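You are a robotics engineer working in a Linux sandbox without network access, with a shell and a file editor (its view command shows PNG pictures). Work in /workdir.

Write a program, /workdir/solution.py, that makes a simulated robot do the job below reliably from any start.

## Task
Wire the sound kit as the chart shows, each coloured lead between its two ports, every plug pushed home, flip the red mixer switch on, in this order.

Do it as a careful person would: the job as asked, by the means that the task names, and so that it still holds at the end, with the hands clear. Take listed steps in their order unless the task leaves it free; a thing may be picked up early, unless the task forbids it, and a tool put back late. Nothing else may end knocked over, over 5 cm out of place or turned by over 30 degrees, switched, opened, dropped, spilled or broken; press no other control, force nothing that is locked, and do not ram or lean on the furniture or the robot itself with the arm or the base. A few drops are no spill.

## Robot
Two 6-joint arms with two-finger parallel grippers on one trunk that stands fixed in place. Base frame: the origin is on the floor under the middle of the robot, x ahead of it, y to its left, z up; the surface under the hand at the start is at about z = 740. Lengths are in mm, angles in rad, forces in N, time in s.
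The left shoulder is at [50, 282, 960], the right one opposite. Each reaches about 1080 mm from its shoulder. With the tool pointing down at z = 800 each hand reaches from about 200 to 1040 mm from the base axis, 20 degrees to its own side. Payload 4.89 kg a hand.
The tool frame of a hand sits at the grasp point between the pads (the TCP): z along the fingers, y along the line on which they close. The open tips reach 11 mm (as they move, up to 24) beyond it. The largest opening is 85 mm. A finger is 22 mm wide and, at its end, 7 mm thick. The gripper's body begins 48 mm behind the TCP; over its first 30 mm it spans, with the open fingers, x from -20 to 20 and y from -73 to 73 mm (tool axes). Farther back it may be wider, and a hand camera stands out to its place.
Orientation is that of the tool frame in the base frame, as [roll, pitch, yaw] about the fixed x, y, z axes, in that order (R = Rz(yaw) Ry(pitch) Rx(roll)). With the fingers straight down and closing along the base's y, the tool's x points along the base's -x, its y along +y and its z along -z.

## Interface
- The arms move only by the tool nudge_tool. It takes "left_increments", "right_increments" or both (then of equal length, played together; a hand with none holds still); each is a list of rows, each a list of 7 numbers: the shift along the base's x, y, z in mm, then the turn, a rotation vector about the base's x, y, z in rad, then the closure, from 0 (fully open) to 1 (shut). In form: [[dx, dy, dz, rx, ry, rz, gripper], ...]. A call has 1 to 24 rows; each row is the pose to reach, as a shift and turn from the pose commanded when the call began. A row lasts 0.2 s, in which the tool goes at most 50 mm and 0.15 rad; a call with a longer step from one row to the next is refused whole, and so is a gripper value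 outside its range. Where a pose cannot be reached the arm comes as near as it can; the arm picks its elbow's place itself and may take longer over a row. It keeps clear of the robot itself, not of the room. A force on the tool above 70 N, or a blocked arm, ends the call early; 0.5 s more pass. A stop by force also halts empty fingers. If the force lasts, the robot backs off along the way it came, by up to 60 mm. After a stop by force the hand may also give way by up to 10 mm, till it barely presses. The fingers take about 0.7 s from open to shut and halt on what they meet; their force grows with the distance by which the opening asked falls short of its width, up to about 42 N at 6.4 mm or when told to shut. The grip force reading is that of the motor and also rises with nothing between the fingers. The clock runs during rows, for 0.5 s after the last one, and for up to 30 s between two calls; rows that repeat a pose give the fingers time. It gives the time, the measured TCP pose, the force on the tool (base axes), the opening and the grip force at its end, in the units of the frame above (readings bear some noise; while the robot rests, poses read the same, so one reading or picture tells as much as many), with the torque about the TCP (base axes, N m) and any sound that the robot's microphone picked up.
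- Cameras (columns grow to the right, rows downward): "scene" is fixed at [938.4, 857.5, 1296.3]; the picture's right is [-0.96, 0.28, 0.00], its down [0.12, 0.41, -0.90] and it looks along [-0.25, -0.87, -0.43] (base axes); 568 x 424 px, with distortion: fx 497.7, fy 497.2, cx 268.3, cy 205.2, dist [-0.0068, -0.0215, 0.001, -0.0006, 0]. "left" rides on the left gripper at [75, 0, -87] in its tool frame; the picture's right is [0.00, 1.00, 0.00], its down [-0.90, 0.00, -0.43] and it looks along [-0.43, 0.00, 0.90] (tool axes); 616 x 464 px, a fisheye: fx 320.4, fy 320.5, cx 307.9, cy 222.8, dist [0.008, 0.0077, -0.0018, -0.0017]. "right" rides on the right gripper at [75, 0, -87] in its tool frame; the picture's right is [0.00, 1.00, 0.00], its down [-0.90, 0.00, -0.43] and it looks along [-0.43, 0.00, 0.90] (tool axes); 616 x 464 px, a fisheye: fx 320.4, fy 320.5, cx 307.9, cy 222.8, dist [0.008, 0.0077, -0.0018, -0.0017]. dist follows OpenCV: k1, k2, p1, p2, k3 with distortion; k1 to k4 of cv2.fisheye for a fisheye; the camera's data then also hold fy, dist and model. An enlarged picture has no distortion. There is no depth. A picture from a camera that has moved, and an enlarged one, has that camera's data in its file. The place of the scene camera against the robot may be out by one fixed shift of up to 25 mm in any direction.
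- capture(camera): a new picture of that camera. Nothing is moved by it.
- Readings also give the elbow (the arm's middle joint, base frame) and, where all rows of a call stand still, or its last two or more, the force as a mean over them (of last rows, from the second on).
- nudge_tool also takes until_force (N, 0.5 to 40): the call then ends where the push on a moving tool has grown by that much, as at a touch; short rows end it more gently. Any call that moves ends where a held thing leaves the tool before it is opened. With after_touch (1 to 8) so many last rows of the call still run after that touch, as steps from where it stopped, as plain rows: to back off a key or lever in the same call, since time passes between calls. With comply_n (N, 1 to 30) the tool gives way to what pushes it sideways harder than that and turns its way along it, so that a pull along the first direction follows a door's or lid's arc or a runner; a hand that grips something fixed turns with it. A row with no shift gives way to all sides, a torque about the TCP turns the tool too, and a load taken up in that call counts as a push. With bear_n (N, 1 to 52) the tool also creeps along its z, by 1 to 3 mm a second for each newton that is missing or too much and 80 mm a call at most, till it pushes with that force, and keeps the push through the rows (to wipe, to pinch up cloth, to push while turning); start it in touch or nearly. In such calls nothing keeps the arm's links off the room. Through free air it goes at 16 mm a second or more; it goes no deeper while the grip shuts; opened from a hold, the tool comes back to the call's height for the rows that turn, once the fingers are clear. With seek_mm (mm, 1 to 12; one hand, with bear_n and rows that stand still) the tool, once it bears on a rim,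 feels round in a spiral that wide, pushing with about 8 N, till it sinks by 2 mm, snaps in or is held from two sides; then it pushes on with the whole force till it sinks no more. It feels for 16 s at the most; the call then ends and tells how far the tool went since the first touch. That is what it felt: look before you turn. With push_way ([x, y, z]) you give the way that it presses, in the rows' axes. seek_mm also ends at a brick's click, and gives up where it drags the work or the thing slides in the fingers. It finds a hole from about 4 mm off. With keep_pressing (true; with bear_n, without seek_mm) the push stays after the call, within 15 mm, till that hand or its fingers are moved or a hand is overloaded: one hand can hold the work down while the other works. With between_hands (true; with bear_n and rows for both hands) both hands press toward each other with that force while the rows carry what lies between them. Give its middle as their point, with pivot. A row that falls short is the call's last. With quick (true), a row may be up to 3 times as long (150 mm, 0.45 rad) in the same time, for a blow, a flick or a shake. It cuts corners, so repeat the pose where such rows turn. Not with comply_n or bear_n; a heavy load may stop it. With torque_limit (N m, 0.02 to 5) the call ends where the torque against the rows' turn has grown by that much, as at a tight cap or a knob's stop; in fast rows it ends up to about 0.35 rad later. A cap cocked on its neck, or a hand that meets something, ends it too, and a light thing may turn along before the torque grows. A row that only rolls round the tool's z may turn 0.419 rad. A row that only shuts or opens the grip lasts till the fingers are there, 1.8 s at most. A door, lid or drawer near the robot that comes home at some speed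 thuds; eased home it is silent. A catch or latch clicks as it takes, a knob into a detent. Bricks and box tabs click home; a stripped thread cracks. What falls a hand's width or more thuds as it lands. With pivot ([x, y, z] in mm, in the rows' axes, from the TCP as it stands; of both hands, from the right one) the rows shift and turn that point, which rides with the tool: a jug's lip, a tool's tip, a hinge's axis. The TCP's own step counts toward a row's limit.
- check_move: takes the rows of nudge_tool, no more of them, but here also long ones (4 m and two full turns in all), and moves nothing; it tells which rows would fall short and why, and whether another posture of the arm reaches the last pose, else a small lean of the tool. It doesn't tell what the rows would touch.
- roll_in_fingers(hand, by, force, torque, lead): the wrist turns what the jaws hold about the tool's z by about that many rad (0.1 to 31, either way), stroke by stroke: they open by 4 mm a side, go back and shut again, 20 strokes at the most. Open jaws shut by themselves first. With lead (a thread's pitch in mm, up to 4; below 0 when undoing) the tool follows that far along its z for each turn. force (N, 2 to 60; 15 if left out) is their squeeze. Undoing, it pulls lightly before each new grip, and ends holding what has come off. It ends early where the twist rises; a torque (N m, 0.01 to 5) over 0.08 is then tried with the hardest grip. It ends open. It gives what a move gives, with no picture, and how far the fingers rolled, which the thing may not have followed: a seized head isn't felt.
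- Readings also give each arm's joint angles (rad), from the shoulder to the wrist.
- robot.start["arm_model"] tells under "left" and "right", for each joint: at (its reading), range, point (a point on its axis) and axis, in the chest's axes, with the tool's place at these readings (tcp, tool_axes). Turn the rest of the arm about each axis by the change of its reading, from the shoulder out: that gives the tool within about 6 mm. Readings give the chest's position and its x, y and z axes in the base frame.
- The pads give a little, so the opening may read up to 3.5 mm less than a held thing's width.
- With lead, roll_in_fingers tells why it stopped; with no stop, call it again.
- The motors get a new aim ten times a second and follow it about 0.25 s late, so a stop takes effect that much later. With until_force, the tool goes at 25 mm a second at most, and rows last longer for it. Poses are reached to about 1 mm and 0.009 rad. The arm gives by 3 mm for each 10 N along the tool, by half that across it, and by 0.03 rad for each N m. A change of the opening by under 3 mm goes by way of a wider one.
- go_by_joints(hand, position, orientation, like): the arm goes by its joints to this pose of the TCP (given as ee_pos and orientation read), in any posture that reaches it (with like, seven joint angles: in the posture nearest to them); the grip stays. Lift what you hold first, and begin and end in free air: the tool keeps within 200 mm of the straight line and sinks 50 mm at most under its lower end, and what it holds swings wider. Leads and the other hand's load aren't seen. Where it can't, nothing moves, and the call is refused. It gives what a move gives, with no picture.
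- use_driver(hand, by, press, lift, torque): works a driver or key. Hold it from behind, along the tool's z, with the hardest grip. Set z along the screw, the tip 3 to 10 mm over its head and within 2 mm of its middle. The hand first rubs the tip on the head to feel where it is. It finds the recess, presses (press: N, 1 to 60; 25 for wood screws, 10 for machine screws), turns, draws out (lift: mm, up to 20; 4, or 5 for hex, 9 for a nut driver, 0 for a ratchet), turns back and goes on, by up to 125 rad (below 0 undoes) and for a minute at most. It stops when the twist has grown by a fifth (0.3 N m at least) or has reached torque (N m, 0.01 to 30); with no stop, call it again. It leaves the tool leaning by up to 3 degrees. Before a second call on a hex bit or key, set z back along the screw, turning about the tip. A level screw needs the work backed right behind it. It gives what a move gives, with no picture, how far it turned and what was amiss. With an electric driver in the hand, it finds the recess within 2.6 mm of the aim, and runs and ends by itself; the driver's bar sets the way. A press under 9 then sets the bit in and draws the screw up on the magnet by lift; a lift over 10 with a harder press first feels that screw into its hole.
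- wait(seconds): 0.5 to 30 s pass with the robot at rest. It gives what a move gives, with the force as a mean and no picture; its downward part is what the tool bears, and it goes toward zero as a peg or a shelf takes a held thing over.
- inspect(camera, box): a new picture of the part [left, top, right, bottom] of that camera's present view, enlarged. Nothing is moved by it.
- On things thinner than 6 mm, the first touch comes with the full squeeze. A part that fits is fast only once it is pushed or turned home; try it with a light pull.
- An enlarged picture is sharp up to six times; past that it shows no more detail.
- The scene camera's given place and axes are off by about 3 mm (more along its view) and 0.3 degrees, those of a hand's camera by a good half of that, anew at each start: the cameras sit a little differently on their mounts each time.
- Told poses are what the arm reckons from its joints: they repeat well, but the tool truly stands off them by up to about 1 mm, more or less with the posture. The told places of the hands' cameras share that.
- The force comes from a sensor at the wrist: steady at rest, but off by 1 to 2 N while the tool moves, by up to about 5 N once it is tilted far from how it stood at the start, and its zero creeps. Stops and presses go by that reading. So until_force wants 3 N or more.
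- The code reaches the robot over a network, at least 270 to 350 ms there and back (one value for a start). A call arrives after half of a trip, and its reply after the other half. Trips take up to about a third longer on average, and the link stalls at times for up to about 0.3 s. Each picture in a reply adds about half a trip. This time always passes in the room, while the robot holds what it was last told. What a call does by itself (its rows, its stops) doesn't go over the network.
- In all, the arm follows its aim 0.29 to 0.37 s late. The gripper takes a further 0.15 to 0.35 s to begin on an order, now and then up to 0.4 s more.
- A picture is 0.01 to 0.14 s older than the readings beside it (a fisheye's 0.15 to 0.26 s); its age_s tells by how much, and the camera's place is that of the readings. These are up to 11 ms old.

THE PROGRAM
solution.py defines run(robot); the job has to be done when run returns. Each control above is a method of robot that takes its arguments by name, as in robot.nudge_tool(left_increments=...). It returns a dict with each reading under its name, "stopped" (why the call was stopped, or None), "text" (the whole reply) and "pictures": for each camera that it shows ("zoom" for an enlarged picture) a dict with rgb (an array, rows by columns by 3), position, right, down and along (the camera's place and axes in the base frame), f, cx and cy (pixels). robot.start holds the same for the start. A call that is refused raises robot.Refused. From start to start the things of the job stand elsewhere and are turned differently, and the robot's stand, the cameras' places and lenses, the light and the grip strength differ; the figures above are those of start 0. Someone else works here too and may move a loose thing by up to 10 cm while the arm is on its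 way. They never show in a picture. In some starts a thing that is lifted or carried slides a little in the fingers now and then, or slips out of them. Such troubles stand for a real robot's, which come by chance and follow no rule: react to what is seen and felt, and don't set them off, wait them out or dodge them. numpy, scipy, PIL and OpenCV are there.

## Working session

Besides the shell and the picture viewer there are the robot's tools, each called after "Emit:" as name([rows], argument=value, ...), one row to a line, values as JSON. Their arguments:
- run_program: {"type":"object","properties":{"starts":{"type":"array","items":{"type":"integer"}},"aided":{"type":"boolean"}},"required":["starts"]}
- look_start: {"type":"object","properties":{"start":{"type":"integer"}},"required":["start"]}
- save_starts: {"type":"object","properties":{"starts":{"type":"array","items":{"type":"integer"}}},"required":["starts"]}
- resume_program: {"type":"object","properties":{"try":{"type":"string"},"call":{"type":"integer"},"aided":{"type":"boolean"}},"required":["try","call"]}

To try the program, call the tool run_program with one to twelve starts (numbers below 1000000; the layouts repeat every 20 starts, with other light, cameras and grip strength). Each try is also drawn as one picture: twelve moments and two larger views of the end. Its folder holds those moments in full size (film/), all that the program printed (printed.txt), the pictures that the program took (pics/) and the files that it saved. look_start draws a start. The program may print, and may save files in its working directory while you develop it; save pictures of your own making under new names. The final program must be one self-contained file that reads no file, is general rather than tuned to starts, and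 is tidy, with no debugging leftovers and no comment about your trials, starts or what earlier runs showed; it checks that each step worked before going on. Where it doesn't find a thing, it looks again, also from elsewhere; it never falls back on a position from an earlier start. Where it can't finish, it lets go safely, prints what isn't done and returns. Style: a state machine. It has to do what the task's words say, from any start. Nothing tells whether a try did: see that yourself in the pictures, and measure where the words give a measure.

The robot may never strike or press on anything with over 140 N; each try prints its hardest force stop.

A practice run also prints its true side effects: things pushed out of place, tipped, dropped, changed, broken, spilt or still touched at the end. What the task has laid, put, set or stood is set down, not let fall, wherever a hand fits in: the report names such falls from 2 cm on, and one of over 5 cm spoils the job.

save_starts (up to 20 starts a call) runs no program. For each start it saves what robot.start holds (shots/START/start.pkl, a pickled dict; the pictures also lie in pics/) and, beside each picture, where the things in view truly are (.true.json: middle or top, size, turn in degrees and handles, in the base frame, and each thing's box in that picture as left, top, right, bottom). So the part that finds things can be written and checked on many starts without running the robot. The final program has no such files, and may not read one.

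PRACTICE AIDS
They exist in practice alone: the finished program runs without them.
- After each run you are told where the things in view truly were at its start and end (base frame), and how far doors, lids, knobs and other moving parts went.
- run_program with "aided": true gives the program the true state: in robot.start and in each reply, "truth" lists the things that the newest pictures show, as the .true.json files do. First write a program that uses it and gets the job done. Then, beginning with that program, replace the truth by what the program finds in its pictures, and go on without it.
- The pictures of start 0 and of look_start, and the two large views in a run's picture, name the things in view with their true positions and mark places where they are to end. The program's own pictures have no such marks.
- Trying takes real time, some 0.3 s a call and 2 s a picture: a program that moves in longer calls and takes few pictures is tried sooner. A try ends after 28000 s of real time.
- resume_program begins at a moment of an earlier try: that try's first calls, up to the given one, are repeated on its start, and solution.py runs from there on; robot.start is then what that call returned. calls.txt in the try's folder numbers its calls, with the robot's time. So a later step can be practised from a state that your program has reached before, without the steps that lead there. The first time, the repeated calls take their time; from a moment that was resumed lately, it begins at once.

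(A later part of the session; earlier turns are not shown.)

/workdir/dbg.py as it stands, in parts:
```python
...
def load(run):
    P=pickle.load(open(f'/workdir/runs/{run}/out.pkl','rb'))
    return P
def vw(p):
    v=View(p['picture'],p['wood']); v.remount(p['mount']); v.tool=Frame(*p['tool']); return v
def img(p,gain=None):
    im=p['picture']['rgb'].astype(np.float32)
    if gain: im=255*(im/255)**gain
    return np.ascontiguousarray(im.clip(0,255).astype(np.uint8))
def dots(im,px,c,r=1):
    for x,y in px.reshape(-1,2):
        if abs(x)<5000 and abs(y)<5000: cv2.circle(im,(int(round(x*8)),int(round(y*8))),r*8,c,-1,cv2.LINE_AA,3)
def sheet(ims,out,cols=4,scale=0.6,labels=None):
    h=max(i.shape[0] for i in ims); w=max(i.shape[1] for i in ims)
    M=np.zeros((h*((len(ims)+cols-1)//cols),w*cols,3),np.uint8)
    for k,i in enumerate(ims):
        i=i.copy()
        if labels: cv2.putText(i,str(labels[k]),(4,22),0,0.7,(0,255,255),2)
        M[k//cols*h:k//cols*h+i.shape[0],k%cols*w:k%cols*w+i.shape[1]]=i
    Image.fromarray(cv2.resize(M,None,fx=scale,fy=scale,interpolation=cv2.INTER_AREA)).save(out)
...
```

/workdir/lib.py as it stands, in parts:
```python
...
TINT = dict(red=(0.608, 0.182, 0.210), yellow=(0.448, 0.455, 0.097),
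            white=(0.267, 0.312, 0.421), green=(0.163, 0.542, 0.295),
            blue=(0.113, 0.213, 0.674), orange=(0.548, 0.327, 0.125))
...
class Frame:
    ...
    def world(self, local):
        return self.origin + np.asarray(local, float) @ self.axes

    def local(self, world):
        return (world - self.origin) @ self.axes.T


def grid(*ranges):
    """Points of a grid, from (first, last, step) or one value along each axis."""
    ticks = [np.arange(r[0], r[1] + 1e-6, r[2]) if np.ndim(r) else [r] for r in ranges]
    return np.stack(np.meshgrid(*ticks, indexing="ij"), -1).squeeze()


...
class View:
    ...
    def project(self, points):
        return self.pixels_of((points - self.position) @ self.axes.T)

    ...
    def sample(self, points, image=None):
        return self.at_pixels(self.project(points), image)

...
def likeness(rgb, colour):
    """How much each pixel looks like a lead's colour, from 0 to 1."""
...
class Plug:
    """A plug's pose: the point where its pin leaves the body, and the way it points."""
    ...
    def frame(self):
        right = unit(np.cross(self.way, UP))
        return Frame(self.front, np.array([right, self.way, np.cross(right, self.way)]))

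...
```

```bash
cd /workdir && grep -n "kit moved" runs/017_start7/log.txt | head; L=$(grep -n "kit moved 33" runs/017_start7/log.txt | cut -d: -f1); sed -n "$((L-62)),$((L+28))p" runs/017_start7/log.txt | cut -c1-150
```

```text
24:  kit moved 0.8
62:  kit moved 0.8
123:  kit moved 33.6
137:  kit moved 2.3
175:  kit moved 2.3
223:  kit moved 3.4
155 follow_kit 10 24 75
  kit moved 0.8
158 choose_plug 10 25 77
   spot orange [341. -79.   6.] 290.0 1.0
   spot orange [611. -42.   6.] 40.0 0.43
   spot orange [ 411. -101.    6.] 100.0 0.43
   spot orange [ 556. -114.    6.] 220.0 0.39
161 measure_plug 10 26 79
  lying #28 orange [343.4 -77.9   6.2] yaw -66.7 pitch -0.3 share 0.86
172 grasp 10 29 85
  plan (0, np.float64(25.0)) hits 0 direct 0 of 638
  grip 12.0 [ 1.1  1.3 -0.3]
182 carry 10 29 88
  carried 0 12.0 [ 1.3  0.5 -0.3]
186 line_up 10 29 89
  held #29 orange [504.2 -62.2  32.4] yaw -0.8 pitch 0.1 share 0.82
  slid [ 0.8 -0.3 -0.1] -0.4
  ring [-0. -0. -0.]
186 enter_port 10 30 90
  entry True 7.1 [ 0.2 -6.8  0.5] [-0.5 -5.5  1.3]
193 push_home 10 30 92
  push 0.2 [ -1.2 -13.8   4.8] heard: snap
200 check_plug 10 30 96
  gap #30 orange -0.4 share 1.00 ring [0.5 1.2 0. ]
203 choose_plug 10 31 98
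   spot white [153. -62.   7.] 0.0 0.99
   spot white [102. -62.   7.] 0.0 0.93
   spot white [ 426. -269.    7.] 80.0 0.66
   spot white [ -49. -258.    7.] 180.0 0.65
208 measure_plug 8 32 101
  lying #34 white [152.8 -63.8   7.5] yaw 0.1 pitch 1.0 share 1.00 | err [0.7 0.5 0. ] tilt 90
218 grasp 8 35 107
  plan (0, np.float64(27.0)) hits 0 direct 0 of 1223
  grip 14.0 [1.4 0.  1.1]
228 carry 8 35 110
  carried 0 14.0 [1.2 0.1 0.1]
233 line_up 8 35 111
  held #35 white [412.2 -62.2  32.1] yaw -0.1 pitch -0.3 share 0.93 | err [ 0.5  0.6 -0.4] tilt 89
  slid [ 0.8 -0.7 -0.2] 0.7
  ring [ 0.2 -0.   0.3]
233 enter_port 8 36 112
  entry True 8.9 [  0.  -21.1   0.3] [-0.6  0.1  0.2]
240 push_home 8 36 114
  push 0.4 [-1.1 -8.4  1.3] heard: snap
  push 0.4 [ -0.6 -11.    1.6] heard: snap
250 check_plug 8 36 119
  gap #36 white -0.6 share 0.96 ring [-0.4  1.   0. ]
252 choose_plug 8 37 121
   spot white [122. -79.   7.] 290.0 0.93
   spot white [ -48. -267.    7.] 180.0 0.68
   spot white [ -48. -266.    7.] 180.0 0.68
   spot white [ 454. -269.    7.] 80.0 0.66
256 measure_plug 5 38 123
  lying #40 white [123.8 -79.5   7.3] yaw -68.0 pitch -0.7 share 0.99 | err [ 0.8  0.5 -0.1] tilt 88
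268 grasp 5 41 129
  plan (0, np.float64(27.0)) hits 0 direct 0 of 927
  grip 13.7 [ 0.6  1.7 -0.6]
277 carry 5 41 132
  FAULT moved 5
  carried 0 13.7 [ 1.8  0.3 -0.5]
286 lay_down 5 41 134
296 follow_kit 5 41 138
  kit moved 33.6
301 choose_plug 5 42 141
   spot white [ 184. -175.    7.] 40.0 0.67
   spot white [ 325. -264.    7.] 70.0 0.55
   spot white [ 376. -265.    7.] 70.0 0.52
   spot white [ -87. -182.    7.] 90.0 0.43
304 measure_plug 5 43 143
  lying #45 white [ 180.1 -173.5    7.3] yaw 30.4 pitch 1.0 share 0.83 | err [ 0.5  0.7 -0.3] tilt 90
315 grasp 5 46 149
  plan (36, np.float64(27.0)) hits 0 direct 39 of 727
  grip 0.0 [ 0.9  1.8 10.8]
  LAG [0.8 1.4 5.8]
  LAG [-0.7 -1.4 -6.2]
331 follow_kit 5 46 154
  kit moved 2.3
334 choose_plug 5 47 157
   spot white [ 189. -154.    7.] 30.0 0.72
   spot white [ -39. -182.    7.] 100.0 0.48
   spot white [ 421. -262.    7.] 70.0 0.43
   spot white [ 478. -268.    7.] 80.0 0.32
337 measure_plug 5 48 159
  lying #50 white [ 188.8 -156.5    7.6] yaw 34.6 pitch 0.8 share 0.93 | err [0.9 0.5 0.1] tilt 90
348 grasp 5 51 165
  plan (0, np.float64(22.0)) hits 2 direct 11 of 502
  grip 14.0 [ 2.2 -0.7  1.2]
357 carry 5 51 168
  carried 0 13.7 [ 1.6 -0.7 -0.1]
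362 line_up 5 51 169
  held #51 white [258.5 -62.8  30.7] yaw 0.1 pitch -3.6 share 1.00 | err [0.3 0.3 0.6] tilt 86
```

View /workdir/runs/017_start7/film.png

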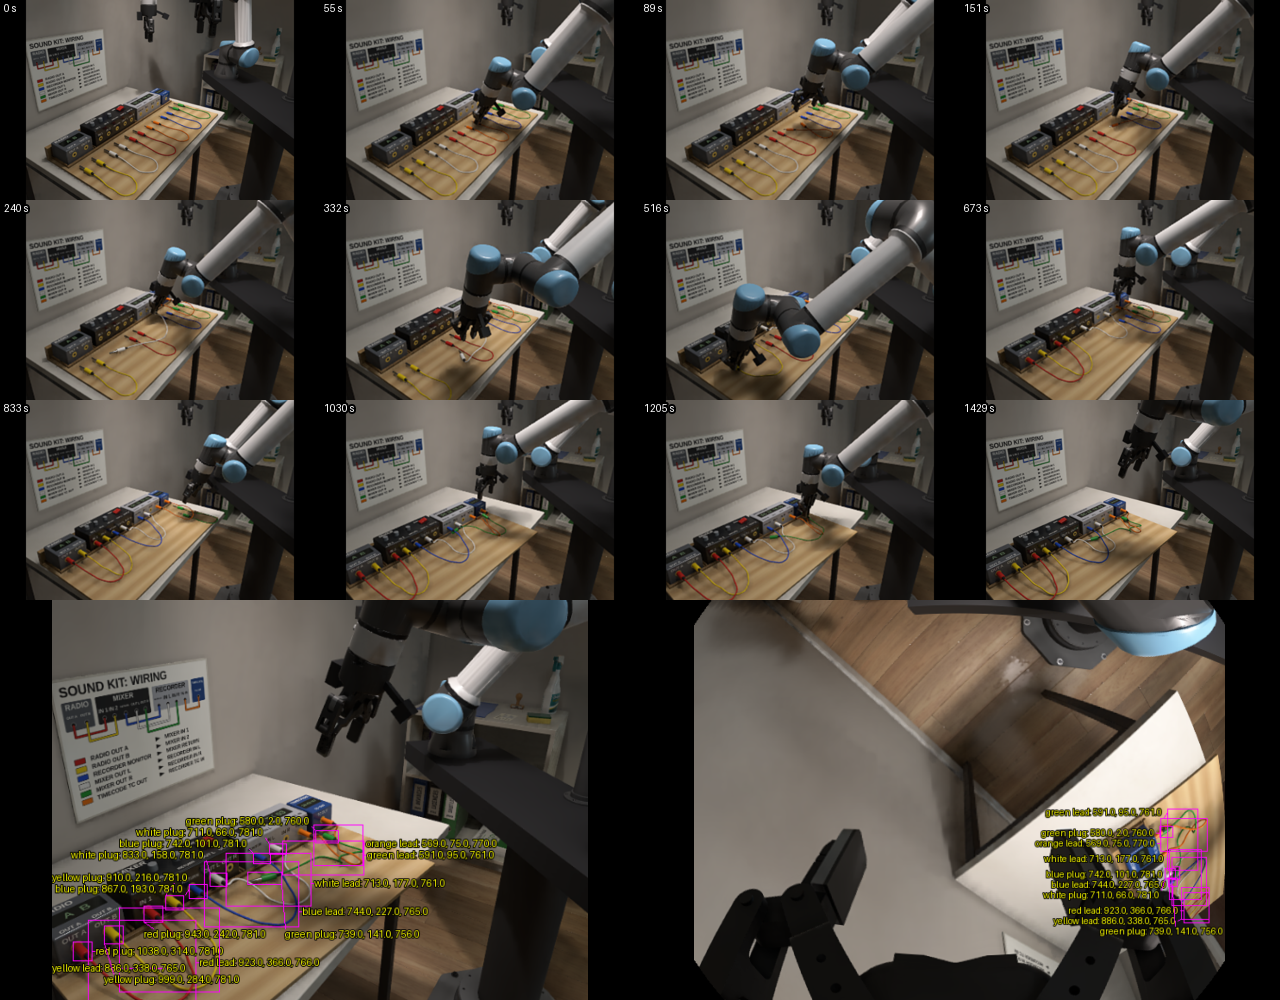

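```bash
cd /workdir && awk '/^[0-9]+ /{t=$1} t>=745 && t<=1010' runs/017_start7/log.txt | grep -v "spot" | cut -c1-150
```

```text
746 push_home 7 99 345
  FAULT early 7
752 check_plug 7 99 348
  gap #99 blue 6.1 share 1.00 ring [-0.9  1.6  0. ]
  gap #100 blue 6.2 share 0.96 ring [-0.9  1.7  0. ]
756 regrip 7 101 352
  grip 11.6 [2.4 0.1 0.1]
764 push_home 7 101 355
  push -0.1 [-1.8 -7.3  0.9] 
  push 1.2 [-2.6 -8.1  1.3] heard: snap
  push 2.1 [-2.7 -8.9  0.1] heard: snap
  push 2.1 [ -1.1 -15.2   2.5] heard: snap
776 check_plug 7 101 362
  gap #101 blue -0.1 share 0.96 ring [-0.8  2.2  0. ]
778 choose_plug 7 102 364
782 measure_plug 6 103 367
  lying #105 green [550.2 -63.7   6.9] yaw 0.1 pitch 0.1 share 0.69 | err [ 1.1  0.3 -0.5] tilt 90
792 grasp 6 106 373
  plan (33, np.float64(27.0)) hits 0 direct 180 of 2119
  grip 14.0 [ 0.7 -0.4  0.1]
803 carry 6 106 376
  FAULT drop 6
  carried 70 0.0 [ 1.1 -0.6 -0.4]
811 lay_down 6 106 379
815 follow_kit 6 106 381
819 choose_plug 6 107 384
822 measure_plug 6 108 386
  lying #110 green [ 548.5 -126.7    7.2] yaw 1.3 pitch 0.6 share 0.67 | err [ 0.7  0.2 -0.3] tilt 90
833 grasp 6 111 392
  plan (0, np.float64(27.0)) hits 3 direct 3 of 890
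  grip 14.0 [ 1.4 -0.3  0.3]
843 carry 6 111 395
  carried 18 13.7 [-20.6 -12.   10. ]
848 lay_down 6 111 396
  LAG [ 2.2  0.4 -2.7]
856 follow_kit 6 111 400
  LAG [ 0.8  0.6 -2.6]
860 choose_plug 6 112 403
862 measure_plug 9 113 405
  lying #115 green [ 487.5 -162.6    7.1] yaw 88.6 pitch 0.3 share 0.81 | err [ 1.   0.5 -0.4] tilt 90
873 grasp 9 116 411
  plan (0, np.float64(22.0)) hits 1 direct 9 of 694
  grip 13.7 [ 0.1 -1.8 -0.1]
883 carry 9 116 414
  carried 40 14.0 [-15.1   6.8   3.9]
888 line_up 9 116 415
  held #116 green [461.6 -68.5  37.3] yaw 0.5 pitch 22.8 share 1.00 | err [ 0.8  0.9 -0.1] tilt 111
  slid [ 0.8 -1.2 -3.2] -23.1
  ring None
888 lay_down 9 117 416
  LAG [ 1.9  0.  -1.6]
898 follow_kit 9 117 420
902 choose_plug 9 118 423
905 measure_plug 9 119 425
  lying #121 green [454.5 -69.6  38.7] yaw 8.8 pitch 16.9 share 0.88 | err [ 0.8  0.7 -0.2] tilt 106
915 grasp 9 122 431
  plan (54, np.float64(27.0)) hits 0 direct 97 of 4176
  grip 14.0 [-0.3 -0.3  0.7]
928 carry 9 122 435
  carried 34 13.7 [-5.   8.2  7.2]
931 line_up 9 122 436
  held #122 green [457.6 -68.4  39.3] yaw -0.3 pitch 24.5 share 1.00 | err [ 1.1 -0.1 -0.3] tilt 115
  slid [ 0.8 -3.6 -2.7] -22.7
  ring None
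931 lay_down 9 123 437
940 follow_kit 9 123 441
944 choose_plug 9 124 444
947 measure_plug 9 125 446
  lying #127 green [457.  -71.7  22.7] yaw 2.4 pitch -1.9 share 0.92 | err [ 0.8  1.  -0.5] tilt 87
958 grasp 9 128 452
  plan (48, np.float64(22.0)) hits 0 direct 169 of 3573
  grip 14.0 [-3.5 11.5  0.5]
969 carry 9 128 455
  carried 61 13.7 [-5.4  7.9  1.4]
973 line_up 9 128 456
  held #128 green [458.  -65.2  41.1] yaw -0.4 pitch 25.2 share 1.00 | err [ 0.9  0.9 -0.5] tilt 114
  slid [0.8 0.4 0.1] -25.1
  ring None
973 lay_down 9 129 457
984 follow_kit 9 129 461
988 choose_plug 9 130 464
991 measure_plug 6 131 466
  lying #133 green [458.6 -67.3  31.2] yaw 1.2 pitch 23.6 share 0.89 | err [ 1.3  0.2 -0.3] tilt 113
1001 grasp 6 134 472
  plan (48, np.float64(27.0)) hits 0 direct 125 of 3325
  blocked [-1.3  3.2 -0.6] [-0.4 -9.4  3.4]
  grip 12.3 [-1.4  1.  -0.2]
  STOP stopped in row 4 (left hand): the held thing left the tool; the commanded pose is now the measured one
```

```bash
cd /workdir; L=$(grep -n "ring None" runs/017_start14/log.txt | head -1 | cut -d: -f1); sed -n "$((L-22)),$((L+75))p" runs/017_start14/log.txt | grep -v spot | cut -c1-130; echo ......; L=$(grep -n "red 9.0" runs/017_start14/log.txt | head -1 | cut -d: -f1); sed -n "$((L-3)),$((L+22))p" runs/017_start14/log.txt | grep -v spot | cut -c1-130
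```

```text
  slid [-1.2  0.7 -0. ] -0.2
  ring [-1.1  0.   0.6]
469 enter_port 0 65 219
  entry True 8.7 [ -0.1 -21.4   0.1] [ 0.9 -2.  -1.3]
476 push_home 0 65 221
  push -0.1 [  1.8 -13.4  -0.4] 
  push 1.6 [  1.5 -13.2  -0.3] heard: snap
486 check_plug 0 65 226
  gap #65 red 0.0 share 0.86 ring [-0.8  6.8  0. ]
489 choose_plug 0 66 228
492 measure_plug 2 67 230
  lying #69 red [272.2 -95.    7.1] yaw 64.7 pitch 0.4 share 0.90 | err [-0.   0.4 -0.1] tilt 90
503 grasp 2 70 236
  plan (0, np.float64(27.0)) hits 0 direct 0 of 497
  grip 13.6 [-1.2  0.8 -0.2]
513 carry 2 70 239
  carried 34 13.6 [-0.5  0.3 -0.4]
518 line_up 2 70 240
  held #70 red [118.9 -61.2  32.6] yaw 0.1 pitch 0.3 share 0.96 | err [-0.8  1.1 -0.6] tilt 90
  slid [-1.2  1.1  0.5] -0.2
  ring None
518 lay_down 2 71 241
  LAG [0.1 0.1 3. ]
527 follow_kit 2 71 245
531 choose_plug 2 72 248
534 measure_plug 2 73 250
  lying #75 red [118.  -59.2   9.9] yaw 10.2 pitch 4.1 share 0.90 | err [-0.7 -0.4 -0.6] tilt 93
544 grasp 2 76 256
  plan (0, np.float64(27.0)) hits 2 direct 2 of 4131
  grip 13.9 [-0.7  1.1 -0.2]
554 carry 2 76 259
  carried 19 13.9 [-0.5  0.9 -0.8]
558 line_up 2 76 260
  held #76 red [119.1 -61.8  31.6] yaw -0.1 pitch 0.2 share 0.96 | err [-0.7  0.5  0.4] tilt 90
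  slid [-1.3  1.   0.3] -0.3
  ring None
558 lay_down 2 77 261
566 follow_kit 2 77 265
570 choose_plug 2 78 268
573 measure_plug 2 79 270
  lying #81 red [118.1 -59.6   9.8] yaw 9.2 pitch 4.3 share 0.85 | err [-1.2 -0.1  0.3] tilt 94
583 grasp 2 82 276
  plan (21, np.float64(27.0)) hits 0 direct 7 of 4148
  grip 13.9 [-0.9  2.2 -0.4]
593 carry 2 82 279
  carried 46 13.9 [ 0.1  0.9 -1. ]
597 line_up 2 82 280
  held #82 red [119.2 -61.8  32.2] yaw -0.4 pitch 1.2 share 0.96 | err [-1.3 -0.2 -0. ] tilt 91
  slid [-1.3  1.   0. ] -1.2
  ring None
597 enter_port 2 83 281
  FAULT miss7 2
  entry False -8.2 [ -0.3 -37.8   0.1] [-0.9 -2.3 -1.2]
  seek 9.9 [  7.8 -19.2  -2.9] [ 0.5 -2.6 -0.9] stopped in row 3 (left hand): it sank and bears again, or is held from two sides; 
614 push_home 2 83 284
  push -6.7 [  4.9 -32.4   3.1] heard: snap
623 check_plug 2 83 288
  gap #83 red 15.2 share 1.00 ring None
  gap #84 red 15.4 share 1.00 ring None
628 regrip 2 85 292
  grip 13.9 [-2.4 -0.9 -0.3]
636 push_home 2 85 295
  push -5.2 [  2.7 -24.9   1.5] 
639 lay_down 2 85 296
649 follow_kit 2 85 300
653 choose_plug 2 86 303
656 measure_plug 2 87 305
  lying #89 red [127.4 -58.8   6.8] yaw 21.8 pitch -2.1 share 0.99 | err [-0.  -0.1 -0.1] tilt 88
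666 grasp 2 90 311
  plan (24, np.float64(27.0)) hits 1 direct 8 of 2872
  grip 13.9 [-0.9  0.3 -0.1]
677 carry 2 90 314
  carried 31 13.9 [-0.8  0.4 -0.5]
680 line_up 2 90 315
  held #90 red [119.5 -61.7  31.9] yaw 0.5 pitch 0.2 share 1.00 | err [-1.  -0.1 -0.3] tilt 90
  slid [-1.1  1.3  0.5] -0.4
  ring [ 2.7 -0.  -3. ]
680 enter_port 2 91 316
  entry True 8.3 [ -0.6 -21.8   1.3] [ 0.6 -4.1  2.3]
687 push_home 2 91 318
  push -0.2 [  0.8 -14.1   3. ] heard: snap
696 check_plug 2 91 322
  gap #91 red 0.4 share 1.00 ring [ 2.1 -5.2  0. ]
699 choose_plug 2 92 324
......
  gap #132 yellow 0.3 share 0.96 ring [ 1.3 -8.2  0. ]
1025 choose_plug 1 133 472
1025 check_wiring 1 133 472
  gap #133 red 9.0 share 1.00 ring None
1028 check_plug 0 134 474
  gap #134 red 0.3 share 1.00 ring [ 1.4 -8.5  0. ]
1030 choose_plug 0 135 476
1030 check_wiring 0 135 476
1030 switch_on 0 135 476
  rocker 4804 [282.   43.3  81.3] [266.8  25.6  70.4] [298.   60.4  92. ] 0.141
  press [-2.4 -2.8  0.9] [-1.4 -1.   1.3] heard: click
1047 switch_on 0 137 483
  rocker 4455 [283.1  43.3  81.3] [268.   26.8  70.4] [300.4  60.4  92. ] -0.241
1052 finish 0 139 487
```

```bash
cd /workdir && sed -n "8,85p" runs/017_start8/log.txt | grep -v spot | cut -c1-130; echo .....; L=$(grep -n " 26.4 share" runs/017_start9/log.txt | head -1 | cut -d: -f1); sed -n "$((L-22)),$((L+8))p" runs/017_start9/log.txt | grep -v spot | cut -c1-130; grep -h "FAULT\|slid" runs/017_start{7,17}/log.txt | awk '/FAULT/{print;next} {if ($NF>3||$NF<-3||$0~/ 3\. /) print}' | tr '\n' ';'
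```

```text
  chart Counter({('red', 'yellow', 'red', 'yellow', 'blue', 'white', 'green', 'blue', 'white', 'green', 'orange', 'orange'): 38})
32 choose_plug None 9 18
37 measure_plug 11 10 20
  lying #12 orange [377.  -63.7   5.7] yaw 0.5 pitch 0.6 share 0.82
47 grasp 11 13 26
  plan (0, np.float64(25.0)) hits 0 direct 0 of 961
  grip 12.1 [-0.6 -0.7 -1.4]
56 carry 11 13 29
  FAULT moved 11
  carried 0 12.1 [-0.6 -0.4 -1.4]
65 lay_down 11 13 31
74 follow_kit 11 13 35
  kit moved 0.8
78 choose_plug 11 14 38
81 measure_plug 11 15 40
  lying #17 orange [408.4 -79.4   6. ] yaw -43.0 pitch -6.4 share 0.90
92 grasp 11 18 46
  plan (54, np.float64(20.0)) hits 10 direct 244 of 2408
  blocked [-1.3 -0.7  0.7] [0.6 0.  5.8]
  grip 1.2 [-1.  -0.9 -1.2]
109 follow_kit 11 18 52
  kit moved 0.8
113 choose_plug 11 19 55
116 measure_plug 11 20 57
  lying #22 orange [402.8 -63.1   5.9] yaw -35.2 pitch -4.1 share 0.90
126 grasp 11 23 63
  plan (27, np.float64(20.0)) hits 67 direct 373 of 2086
  blocked [-0.7 -0.8 -0.8] [-0.3 -6.6  6.8]
  grip 0.0 [-0.7 -1.  -1.3]
142 follow_kit 11 23 69
  kit moved 0.9
146 choose_plug 11 24 72
149 measure_plug 11 25 74
  lying #27 orange [401.  -58.4   5.7] yaw -32.0 pitch -3.5 share 0.89
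159 grasp 11 28 80
  plan (27, np.float64(20.0)) hits 86 direct 515 of 2203
  blocked [-0.9 -0.9  1. ] [ 0.7 -8.7  6.1]
  LAG [ 0.3  1.  -1.8]
  grip 0.0 [-1.2 -0.7 -1.3]
175 follow_kit 11 28 86
  kit moved 0.8
178 choose_plug 11 29 89
181 measure_plug 11 30 91
  lying #32 orange [399.7 -53.2   5.9] yaw -29.5 pitch -2.6 share 0.90
192 grasp 11 33 97
  plan (36, np.float64(20.0)) hits 126 direct 547 of 2242
  blocked [-1.3 -1.  -1. ] [  0.3 -14.8   4.4]
  grip 2.4 [-0.7 -0.5 -1.6]
206 lay_down 11 33 102
213 follow_kit 11 33 106
  kit moved 0.8
217 choose_plug 11 34 109
220 measure_plug 11 35 111
  lying #37 orange [410.2 -82.1   6.5] yaw -28.5 pitch -1.2 share 0.78
.....
935 line_up 9 117 425
  held #117 green [457.1 -60.9  31.9] yaw -0.3 pitch -1.0 share 1.00 | err [ 0.1  0.5 -0.8] tilt 89
  slid [-0.5  2.   0.6] 1.1
  ring [-0.1 -0.   0.8]
935 enter_port 9 118 426
  FAULT miss3 9
  entry False 3.8 [  0.7 -26.2   0. ] [ 1.9 -1.6  0. ]
  seek 33.6 [2.7 5.4 1.7] [ 0.2 -2.2 -0.5] stopped in row 3 (left hand): it sank and bears again, or is held from two sides; the c
947 push_home 9 118 429
  push 3.6 [ 0.1 -0.9 -0.4] heard: snap
  push 3.6 [ 0.2 -5.7  0.9] heard: snap
  push 3.6 [ 0.1 -9.7  1.8] heard: snap
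958 check_plug 9 118 435
  gap #118 green -0.6 share 1.00 ring [-0.   2.4  0. ]
960 choose_plug 9 119 437
960 check_wiring 9 119 437
  gap #119 orange 0.4 share 0.68 ring [0.1 2.3 0. ]
  gap #119 orange 1.0 share 0.86 ring [0.1 2.3 0. ]
  gap #119 green -0.3 share 0.82 ring [0.1 2.3 0. ]
  gap #120 white 15.8 share 0.14 ring [-0.1  2.6  0. ]
967 check_plug 8 121 442
  gap #121 white 17.4 share 0.21 ring [0.1 2.4 0. ]
  gap #122 white 26.4 share 0.17 ring [0.  2.7 0. ]
973 follow_kit 8 123 446
976 choose_plug 8 124 448
979 measure_plug 8 125 450
  lying #127 white [398.  -28.5   9.6] yaw -38.4 pitch 5.2 share 0.98 | err [-0.5 -0.1 -0.7] tilt 94
  FAULT moved 11;  FAULT drop 10;  FAULT moved 5;  slid [ 0.9 -1.  -0.2] 3.6;  FAULT drop 3;  FAULT miss7 1;  FAULT slide 4;  slid [0.9 3.  0.6] -0.6;  FAULT early 7;  FAULT drop 6;  slid [ 0.8 -1.2 -3.2] -23.1;  slid [ 0.8 -3.6 -2.7] -22.7;  slid [0.8 0.4 0.1] -25.1;  slid [ 0.8 -1.  -1.4] -19.7;  slid [ 0.8 -2.3 -1.7] -17.8;  slid [ 0.8 -2.3 -1.2] -15.5;  slid [ 0.8 -2.4 -0.1] -19.5;  slid [ 0.8 -2.8 -0.5] -19.3;  FAULT early 10;  FAULT drop 5;  FAULT moved 3;  FAULT drop 1;  FAULT miss3 0;  FAULT miss7 2;  FAULT slide 4;  slid [0.7 0.2 0.1] -5.2;  FAULT drop 7;  FAULT moved 9;
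```

```bash
cd /workdir && for r in runs/016_start* runs/017_start14; do echo $r; awk '/^[0-9]+ /{s=$2;p=$3} s=="check_plug" && /gap/{gsub(/[\[\]]/,""); printf "%s:%s ", p, $(NF-1)} s=="check_wiring" && /gap/{gsub(/[\[\]]/,""); w=w" "$(NF-1)} /FAULT/{printf "<%s> ",$2} END{print "\n   end",w}' $r/log.txt; done; grep -h "entry" runs/016*/log.txt | sed 's/[][]/ /g' | awk '{u+=$4;z+=$6;fu+=$7;fz+=$9;n++; zz+=$6*$6; ff+=$9*$9} END{print u/n,z/n,fu/n,fz/n,sqrt(zz/n),sqrt(ff/n)}'; python3 - <<'E'
import pickle,glob
for f in sorted(glob.glob('/workdir/runs/01[67]*/state.pkl')):
    S=pickle.load(open(f,'rb')); print(round(S['kit'][0][2],2),end=' ')
E
```

```text
runs/016_start10
11:0.5 10:0.4 8:0.9 5:-0. 3:1. 1:1.1 0:1.7 2:1.4 4:1.1 7:1.7 6:1.5 9:1.9 
   end  1.4 1.5 1.4 1.7 1.8 1.7 1.6 1.5 1.2 1.4 1.8 1.6
runs/016_start11
11:1. 10:1.1 8:1.6 5:0.2 3:0.8 1:1.6 0:1.7 2:1.7 4:1.2 7:1.9 6:1.9 9:1.9 
   end  1.8 1.9 1.9 2. 2.2 2. 1.8 1.8 0.9 2. 1.8 1.7
runs/016_start12
11:1.3 10:1.2 8:1.4 5:0.8 3:1.5 1:1.8 0:1.8 2:2. 4:1.6 7:2. 6:1.8 9:1.8 
   end  1.8 2. 1.9 2.3 2.4 2.2 2.1 2.2 2.1 2.3 1.9 2.
runs/016_start13
11:1.2 10:1.1 8:1.7 5:0.9 3:1.8 1:1.5 0:2.2 2:1.9 4:2. 7:2.1 6:2.2 9:1.8 
   end  1.6 1.6 1.5 2.1 2.2 1.9 2.4 2.4 2.5 2.3 2.4 2.1
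runs/016_start15
11:1.2 10:1.2 8:0.5 5:0.4 3:0.9 1:1.6 0:1.6 2:1.4 4:1.2 7:2.2 6:2. 9:1.8 
   end  2.2 2.1 2. 2. 2.1 2. 2. 2. 1.7 2.2 2.4 2.1
runs/016_start16
11:1.3 10:1. 8:1.5 5:0.7 3:-1.2 1:1.4 0:1.6 2:1.6 4:1.6 7:1.9 6:2.3 9:1.9 
   end  1.7 1.8 1.7 1.9 2.1 2. 2.1 2.1 1.7 1.4 1.7 1.5
runs/017_start14
<drop> 11:1.1 <drop> 10:1. <slide> 8:1.7 5:0.5 3:1.3 1:1.8 <drop> 0:6.8 <miss7> 2:ring 2:ring 2:-5.2 <moved> 4:-4.6 <miss3> 7:-1.7 <moved> 6:-2.7 <early> 9:-0.7 9:-0.8 9:-0.7 1:-8.2 0:-8.5 
   end  1.2 -0. -0.6 -1.2 -1.8 -2.7 -2.9 -3.7 -4.7 -5.6 -6.5 ring
0.00694444 0.0625 0.308333 0.491667 0.271058 0.744797
749.21 749.01 748.48 748.09 747.54 748.82 748.85 748.04 748.52 748.55 749.24 748.16 
```

```bash
cd /workdir && L=$(grep -n "ring None" runs/017_start14/log.txt | head -1 | cut -d: -f1); sed -n "$((L-50)),$((L-22))p" runs/017_start14/log.txt | grep -v spot | cut -c1-130;  python3 - <<'E'
from dbg import *
P=load('017_start14')
S=pickle.load(open('runs/017_start14/state.pkl','rb')); kit=Frame(*S['kit'])
ims=[];idx=[60,63,64,65,66,69,70,71]
for i in idx:
    im=img(P[i],0.6); dots(im,vw(P[i]).project(S['ports']),(255,0,255),3); ims.append(np.ascontiguousarray(im[::-1,::-1]))
sheet(ims,'tmp/m.png',4,0.62,[f"{i} {P[i]['state']}" for i in idx])
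for i in range(58,72):
    print(i,[(kit.local(np.array(t['centre'])).round(1).tolist()) for t in P[i]['truth'] or [] if t['name']=='yellow plug'])
E
```

```text
400 choose_plug 1 55 187
404 measure_plug 0 56 190
  lying #58 red [212.8 -63.5   7.1] yaw -0.2 pitch 0.4 share 0.92 | err [-1.  -0.3 -0.1] tilt 90
414 grasp 0 59 196
  plan (0, np.float64(27.0)) hits 0 direct 0 of 2185
  grip 13.9 [-0.4  0.7 -0.2]
424 carry 0 59 199
  FAULT drop 0
  carried 0 0.0 [-0.7  0.8 -0.4]
433 lay_down 0 59 202
437 follow_kit 0 59 204
440 choose_plug 0 60 206
443 measure_plug 0 61 208
  lying #63 red [ 26.1 -54.1   7.3] yaw -25.7 pitch 0.1 share 0.96 | err [-0.6 -0.4  0.2] tilt 90
453 grasp 0 64 214
  plan (54, np.float64(22.0)) hits 206 direct 412 of 2860
  grip 13.9 [-0.5  0.5  2.2]
465 carry 0 64 217
  carried 0 13.9 [-0.7  1.2 -0.8]
469 line_up 0 64 218
  held #64 red [ -0.9 -61.8  31.7] yaw -0.1 pitch 0.1 share 0.89 | err [-1.  -0.   0.5] tilt 90
  slid [-1.2  0.7 -0. ] -0.2
58 [[50.5, -3.2, 32.1], [162.3, -4.2, 32.1]]
59 [[50.5, -3.2, 32.1], [162.3, -4.2, 32.1]]
60 [[50.5, -3.2, 32.1], [162.3, -4.2, 32.1]]
61 [[50.5, -3.2, 32.1], [162.3, -4.2, 32.1]]
62 [[50.5, -3.2, 32.1], [162.3, -4.2, 32.1]]
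63 [[50.5, -3.2, 32.1], [162.3, -4.2, 32.1]]
64 [[49.8, -3.9, 32.1], [162.3, -4.2, 32.1]]
65 [[49.8, -3.9, 37.1], [162.3, -4.2, 32.1]]
66 [[57.4, -38.9, 32.1], [170.9, -32.9, 32.1]]
67 [[57.4, -38.9, 32.1], [170.9, -32.9, 32.1]]
68 [[57.4, -38.9, 32.1], [170.9, -32.9, 32.1]]
69 [[57.4, -38.9, 32.1], [170.9, -32.9, 32.1]]
70 [[57.4, -38.9, 32.1], [170.9, -32.9, 32.1]]
71 [[57.4, -38.9, 32.1], [170.9, -32.9, 32.1]]
```

View /workdir/tmp/m.png

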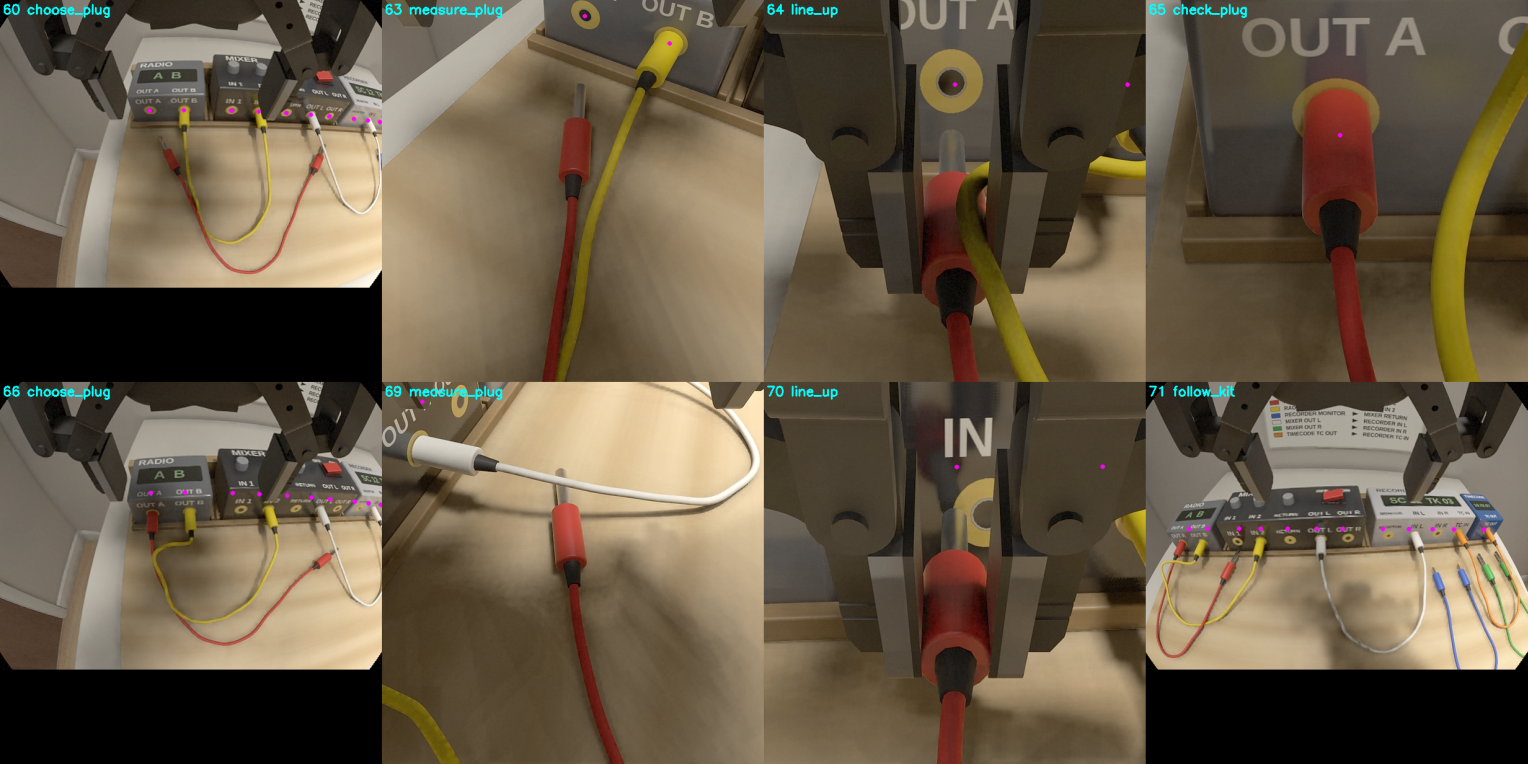

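```bash
cd /workdir && cat > tmp/t16.py <<'E'
import sys; sys.path.insert(0,'.')
from dbg import *
import glob,os
H=pickle.load(open('tmp/held.pkl','rb'))
if len(H)<100:
    for d in sorted(glob.glob('runs/01[67]*')):
        P=load(d[5:]); H+=[dict(p,run=d[5:],i=i) for i,p in enumerate(P) if p.get('what')=='held']; del P
    pickle.dump(H,open('tmp/held.pkl','wb'))
R=[]
for p in H:
    v=vw(p); plug=Plug(*p['plug'])
    rgb=v.sample(plug.frame().world(grid((-5,5,0.5),(-27,-10,0.5),plug.radius)))
    own=likeness(rgb,plug.colour)
    o={c:np.mean(likeness(rgb,c)-own>0.5) for c in TINT if c!=plug.colour}
    c=max(o,key=o.get); R.append((round(float(o[c]),2),c,plug.colour,p['run'],p['i']))
print(len(R)); [print(r) for r in sorted(R)[::-1][:22]]
E
python3 tmp/t16.py
```

```text
229
(0.59, 'orange', 'green', '011_start2', 83)
(0.48, 'orange', 'green', '011_start3', 79)
(0.47, 'orange', 'green', '011_start6', 87)
(0.36, 'yellow', 'red', '017_start14', 64)
(0.14, 'orange', 'green', '011_start4', 83)
(0.09, 'red', 'orange', '017_start17', 13)
(0.09, 'red', 'orange', '011_start5', 13)
(0.08, 'white', 'blue', '017_start9', 105)
(0.08, 'red', 'orange', '011_start1', 19)
(0.07, 'red', 'orange', '011_start1', 13)
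(0.06, 'red', 'orange', '017_start17', 19)
(0.06, 'red', 'orange', '017_start14', 18)
(0.06, 'red', 'orange', '016_start13', 13)
(0.05, 'red', 'orange', '016_start13', 19)
(0.05, 'red', 'orange', '016_start10', 19)
(0.05, 'red', 'orange', '016_start10', 13)
(0.05, 'red', 'orange', '011_start5', 19)
(0.04, 'red', 'orange', '017_start9', 19)
(0.04, 'red', 'orange', '017_start8', 44)
(0.04, 'red', 'orange', '017_start8', 38)
(0.04, 'red', 'orange', '017_start7', 18)
(0.04, 'red', 'orange', '017_start19', 24)
```

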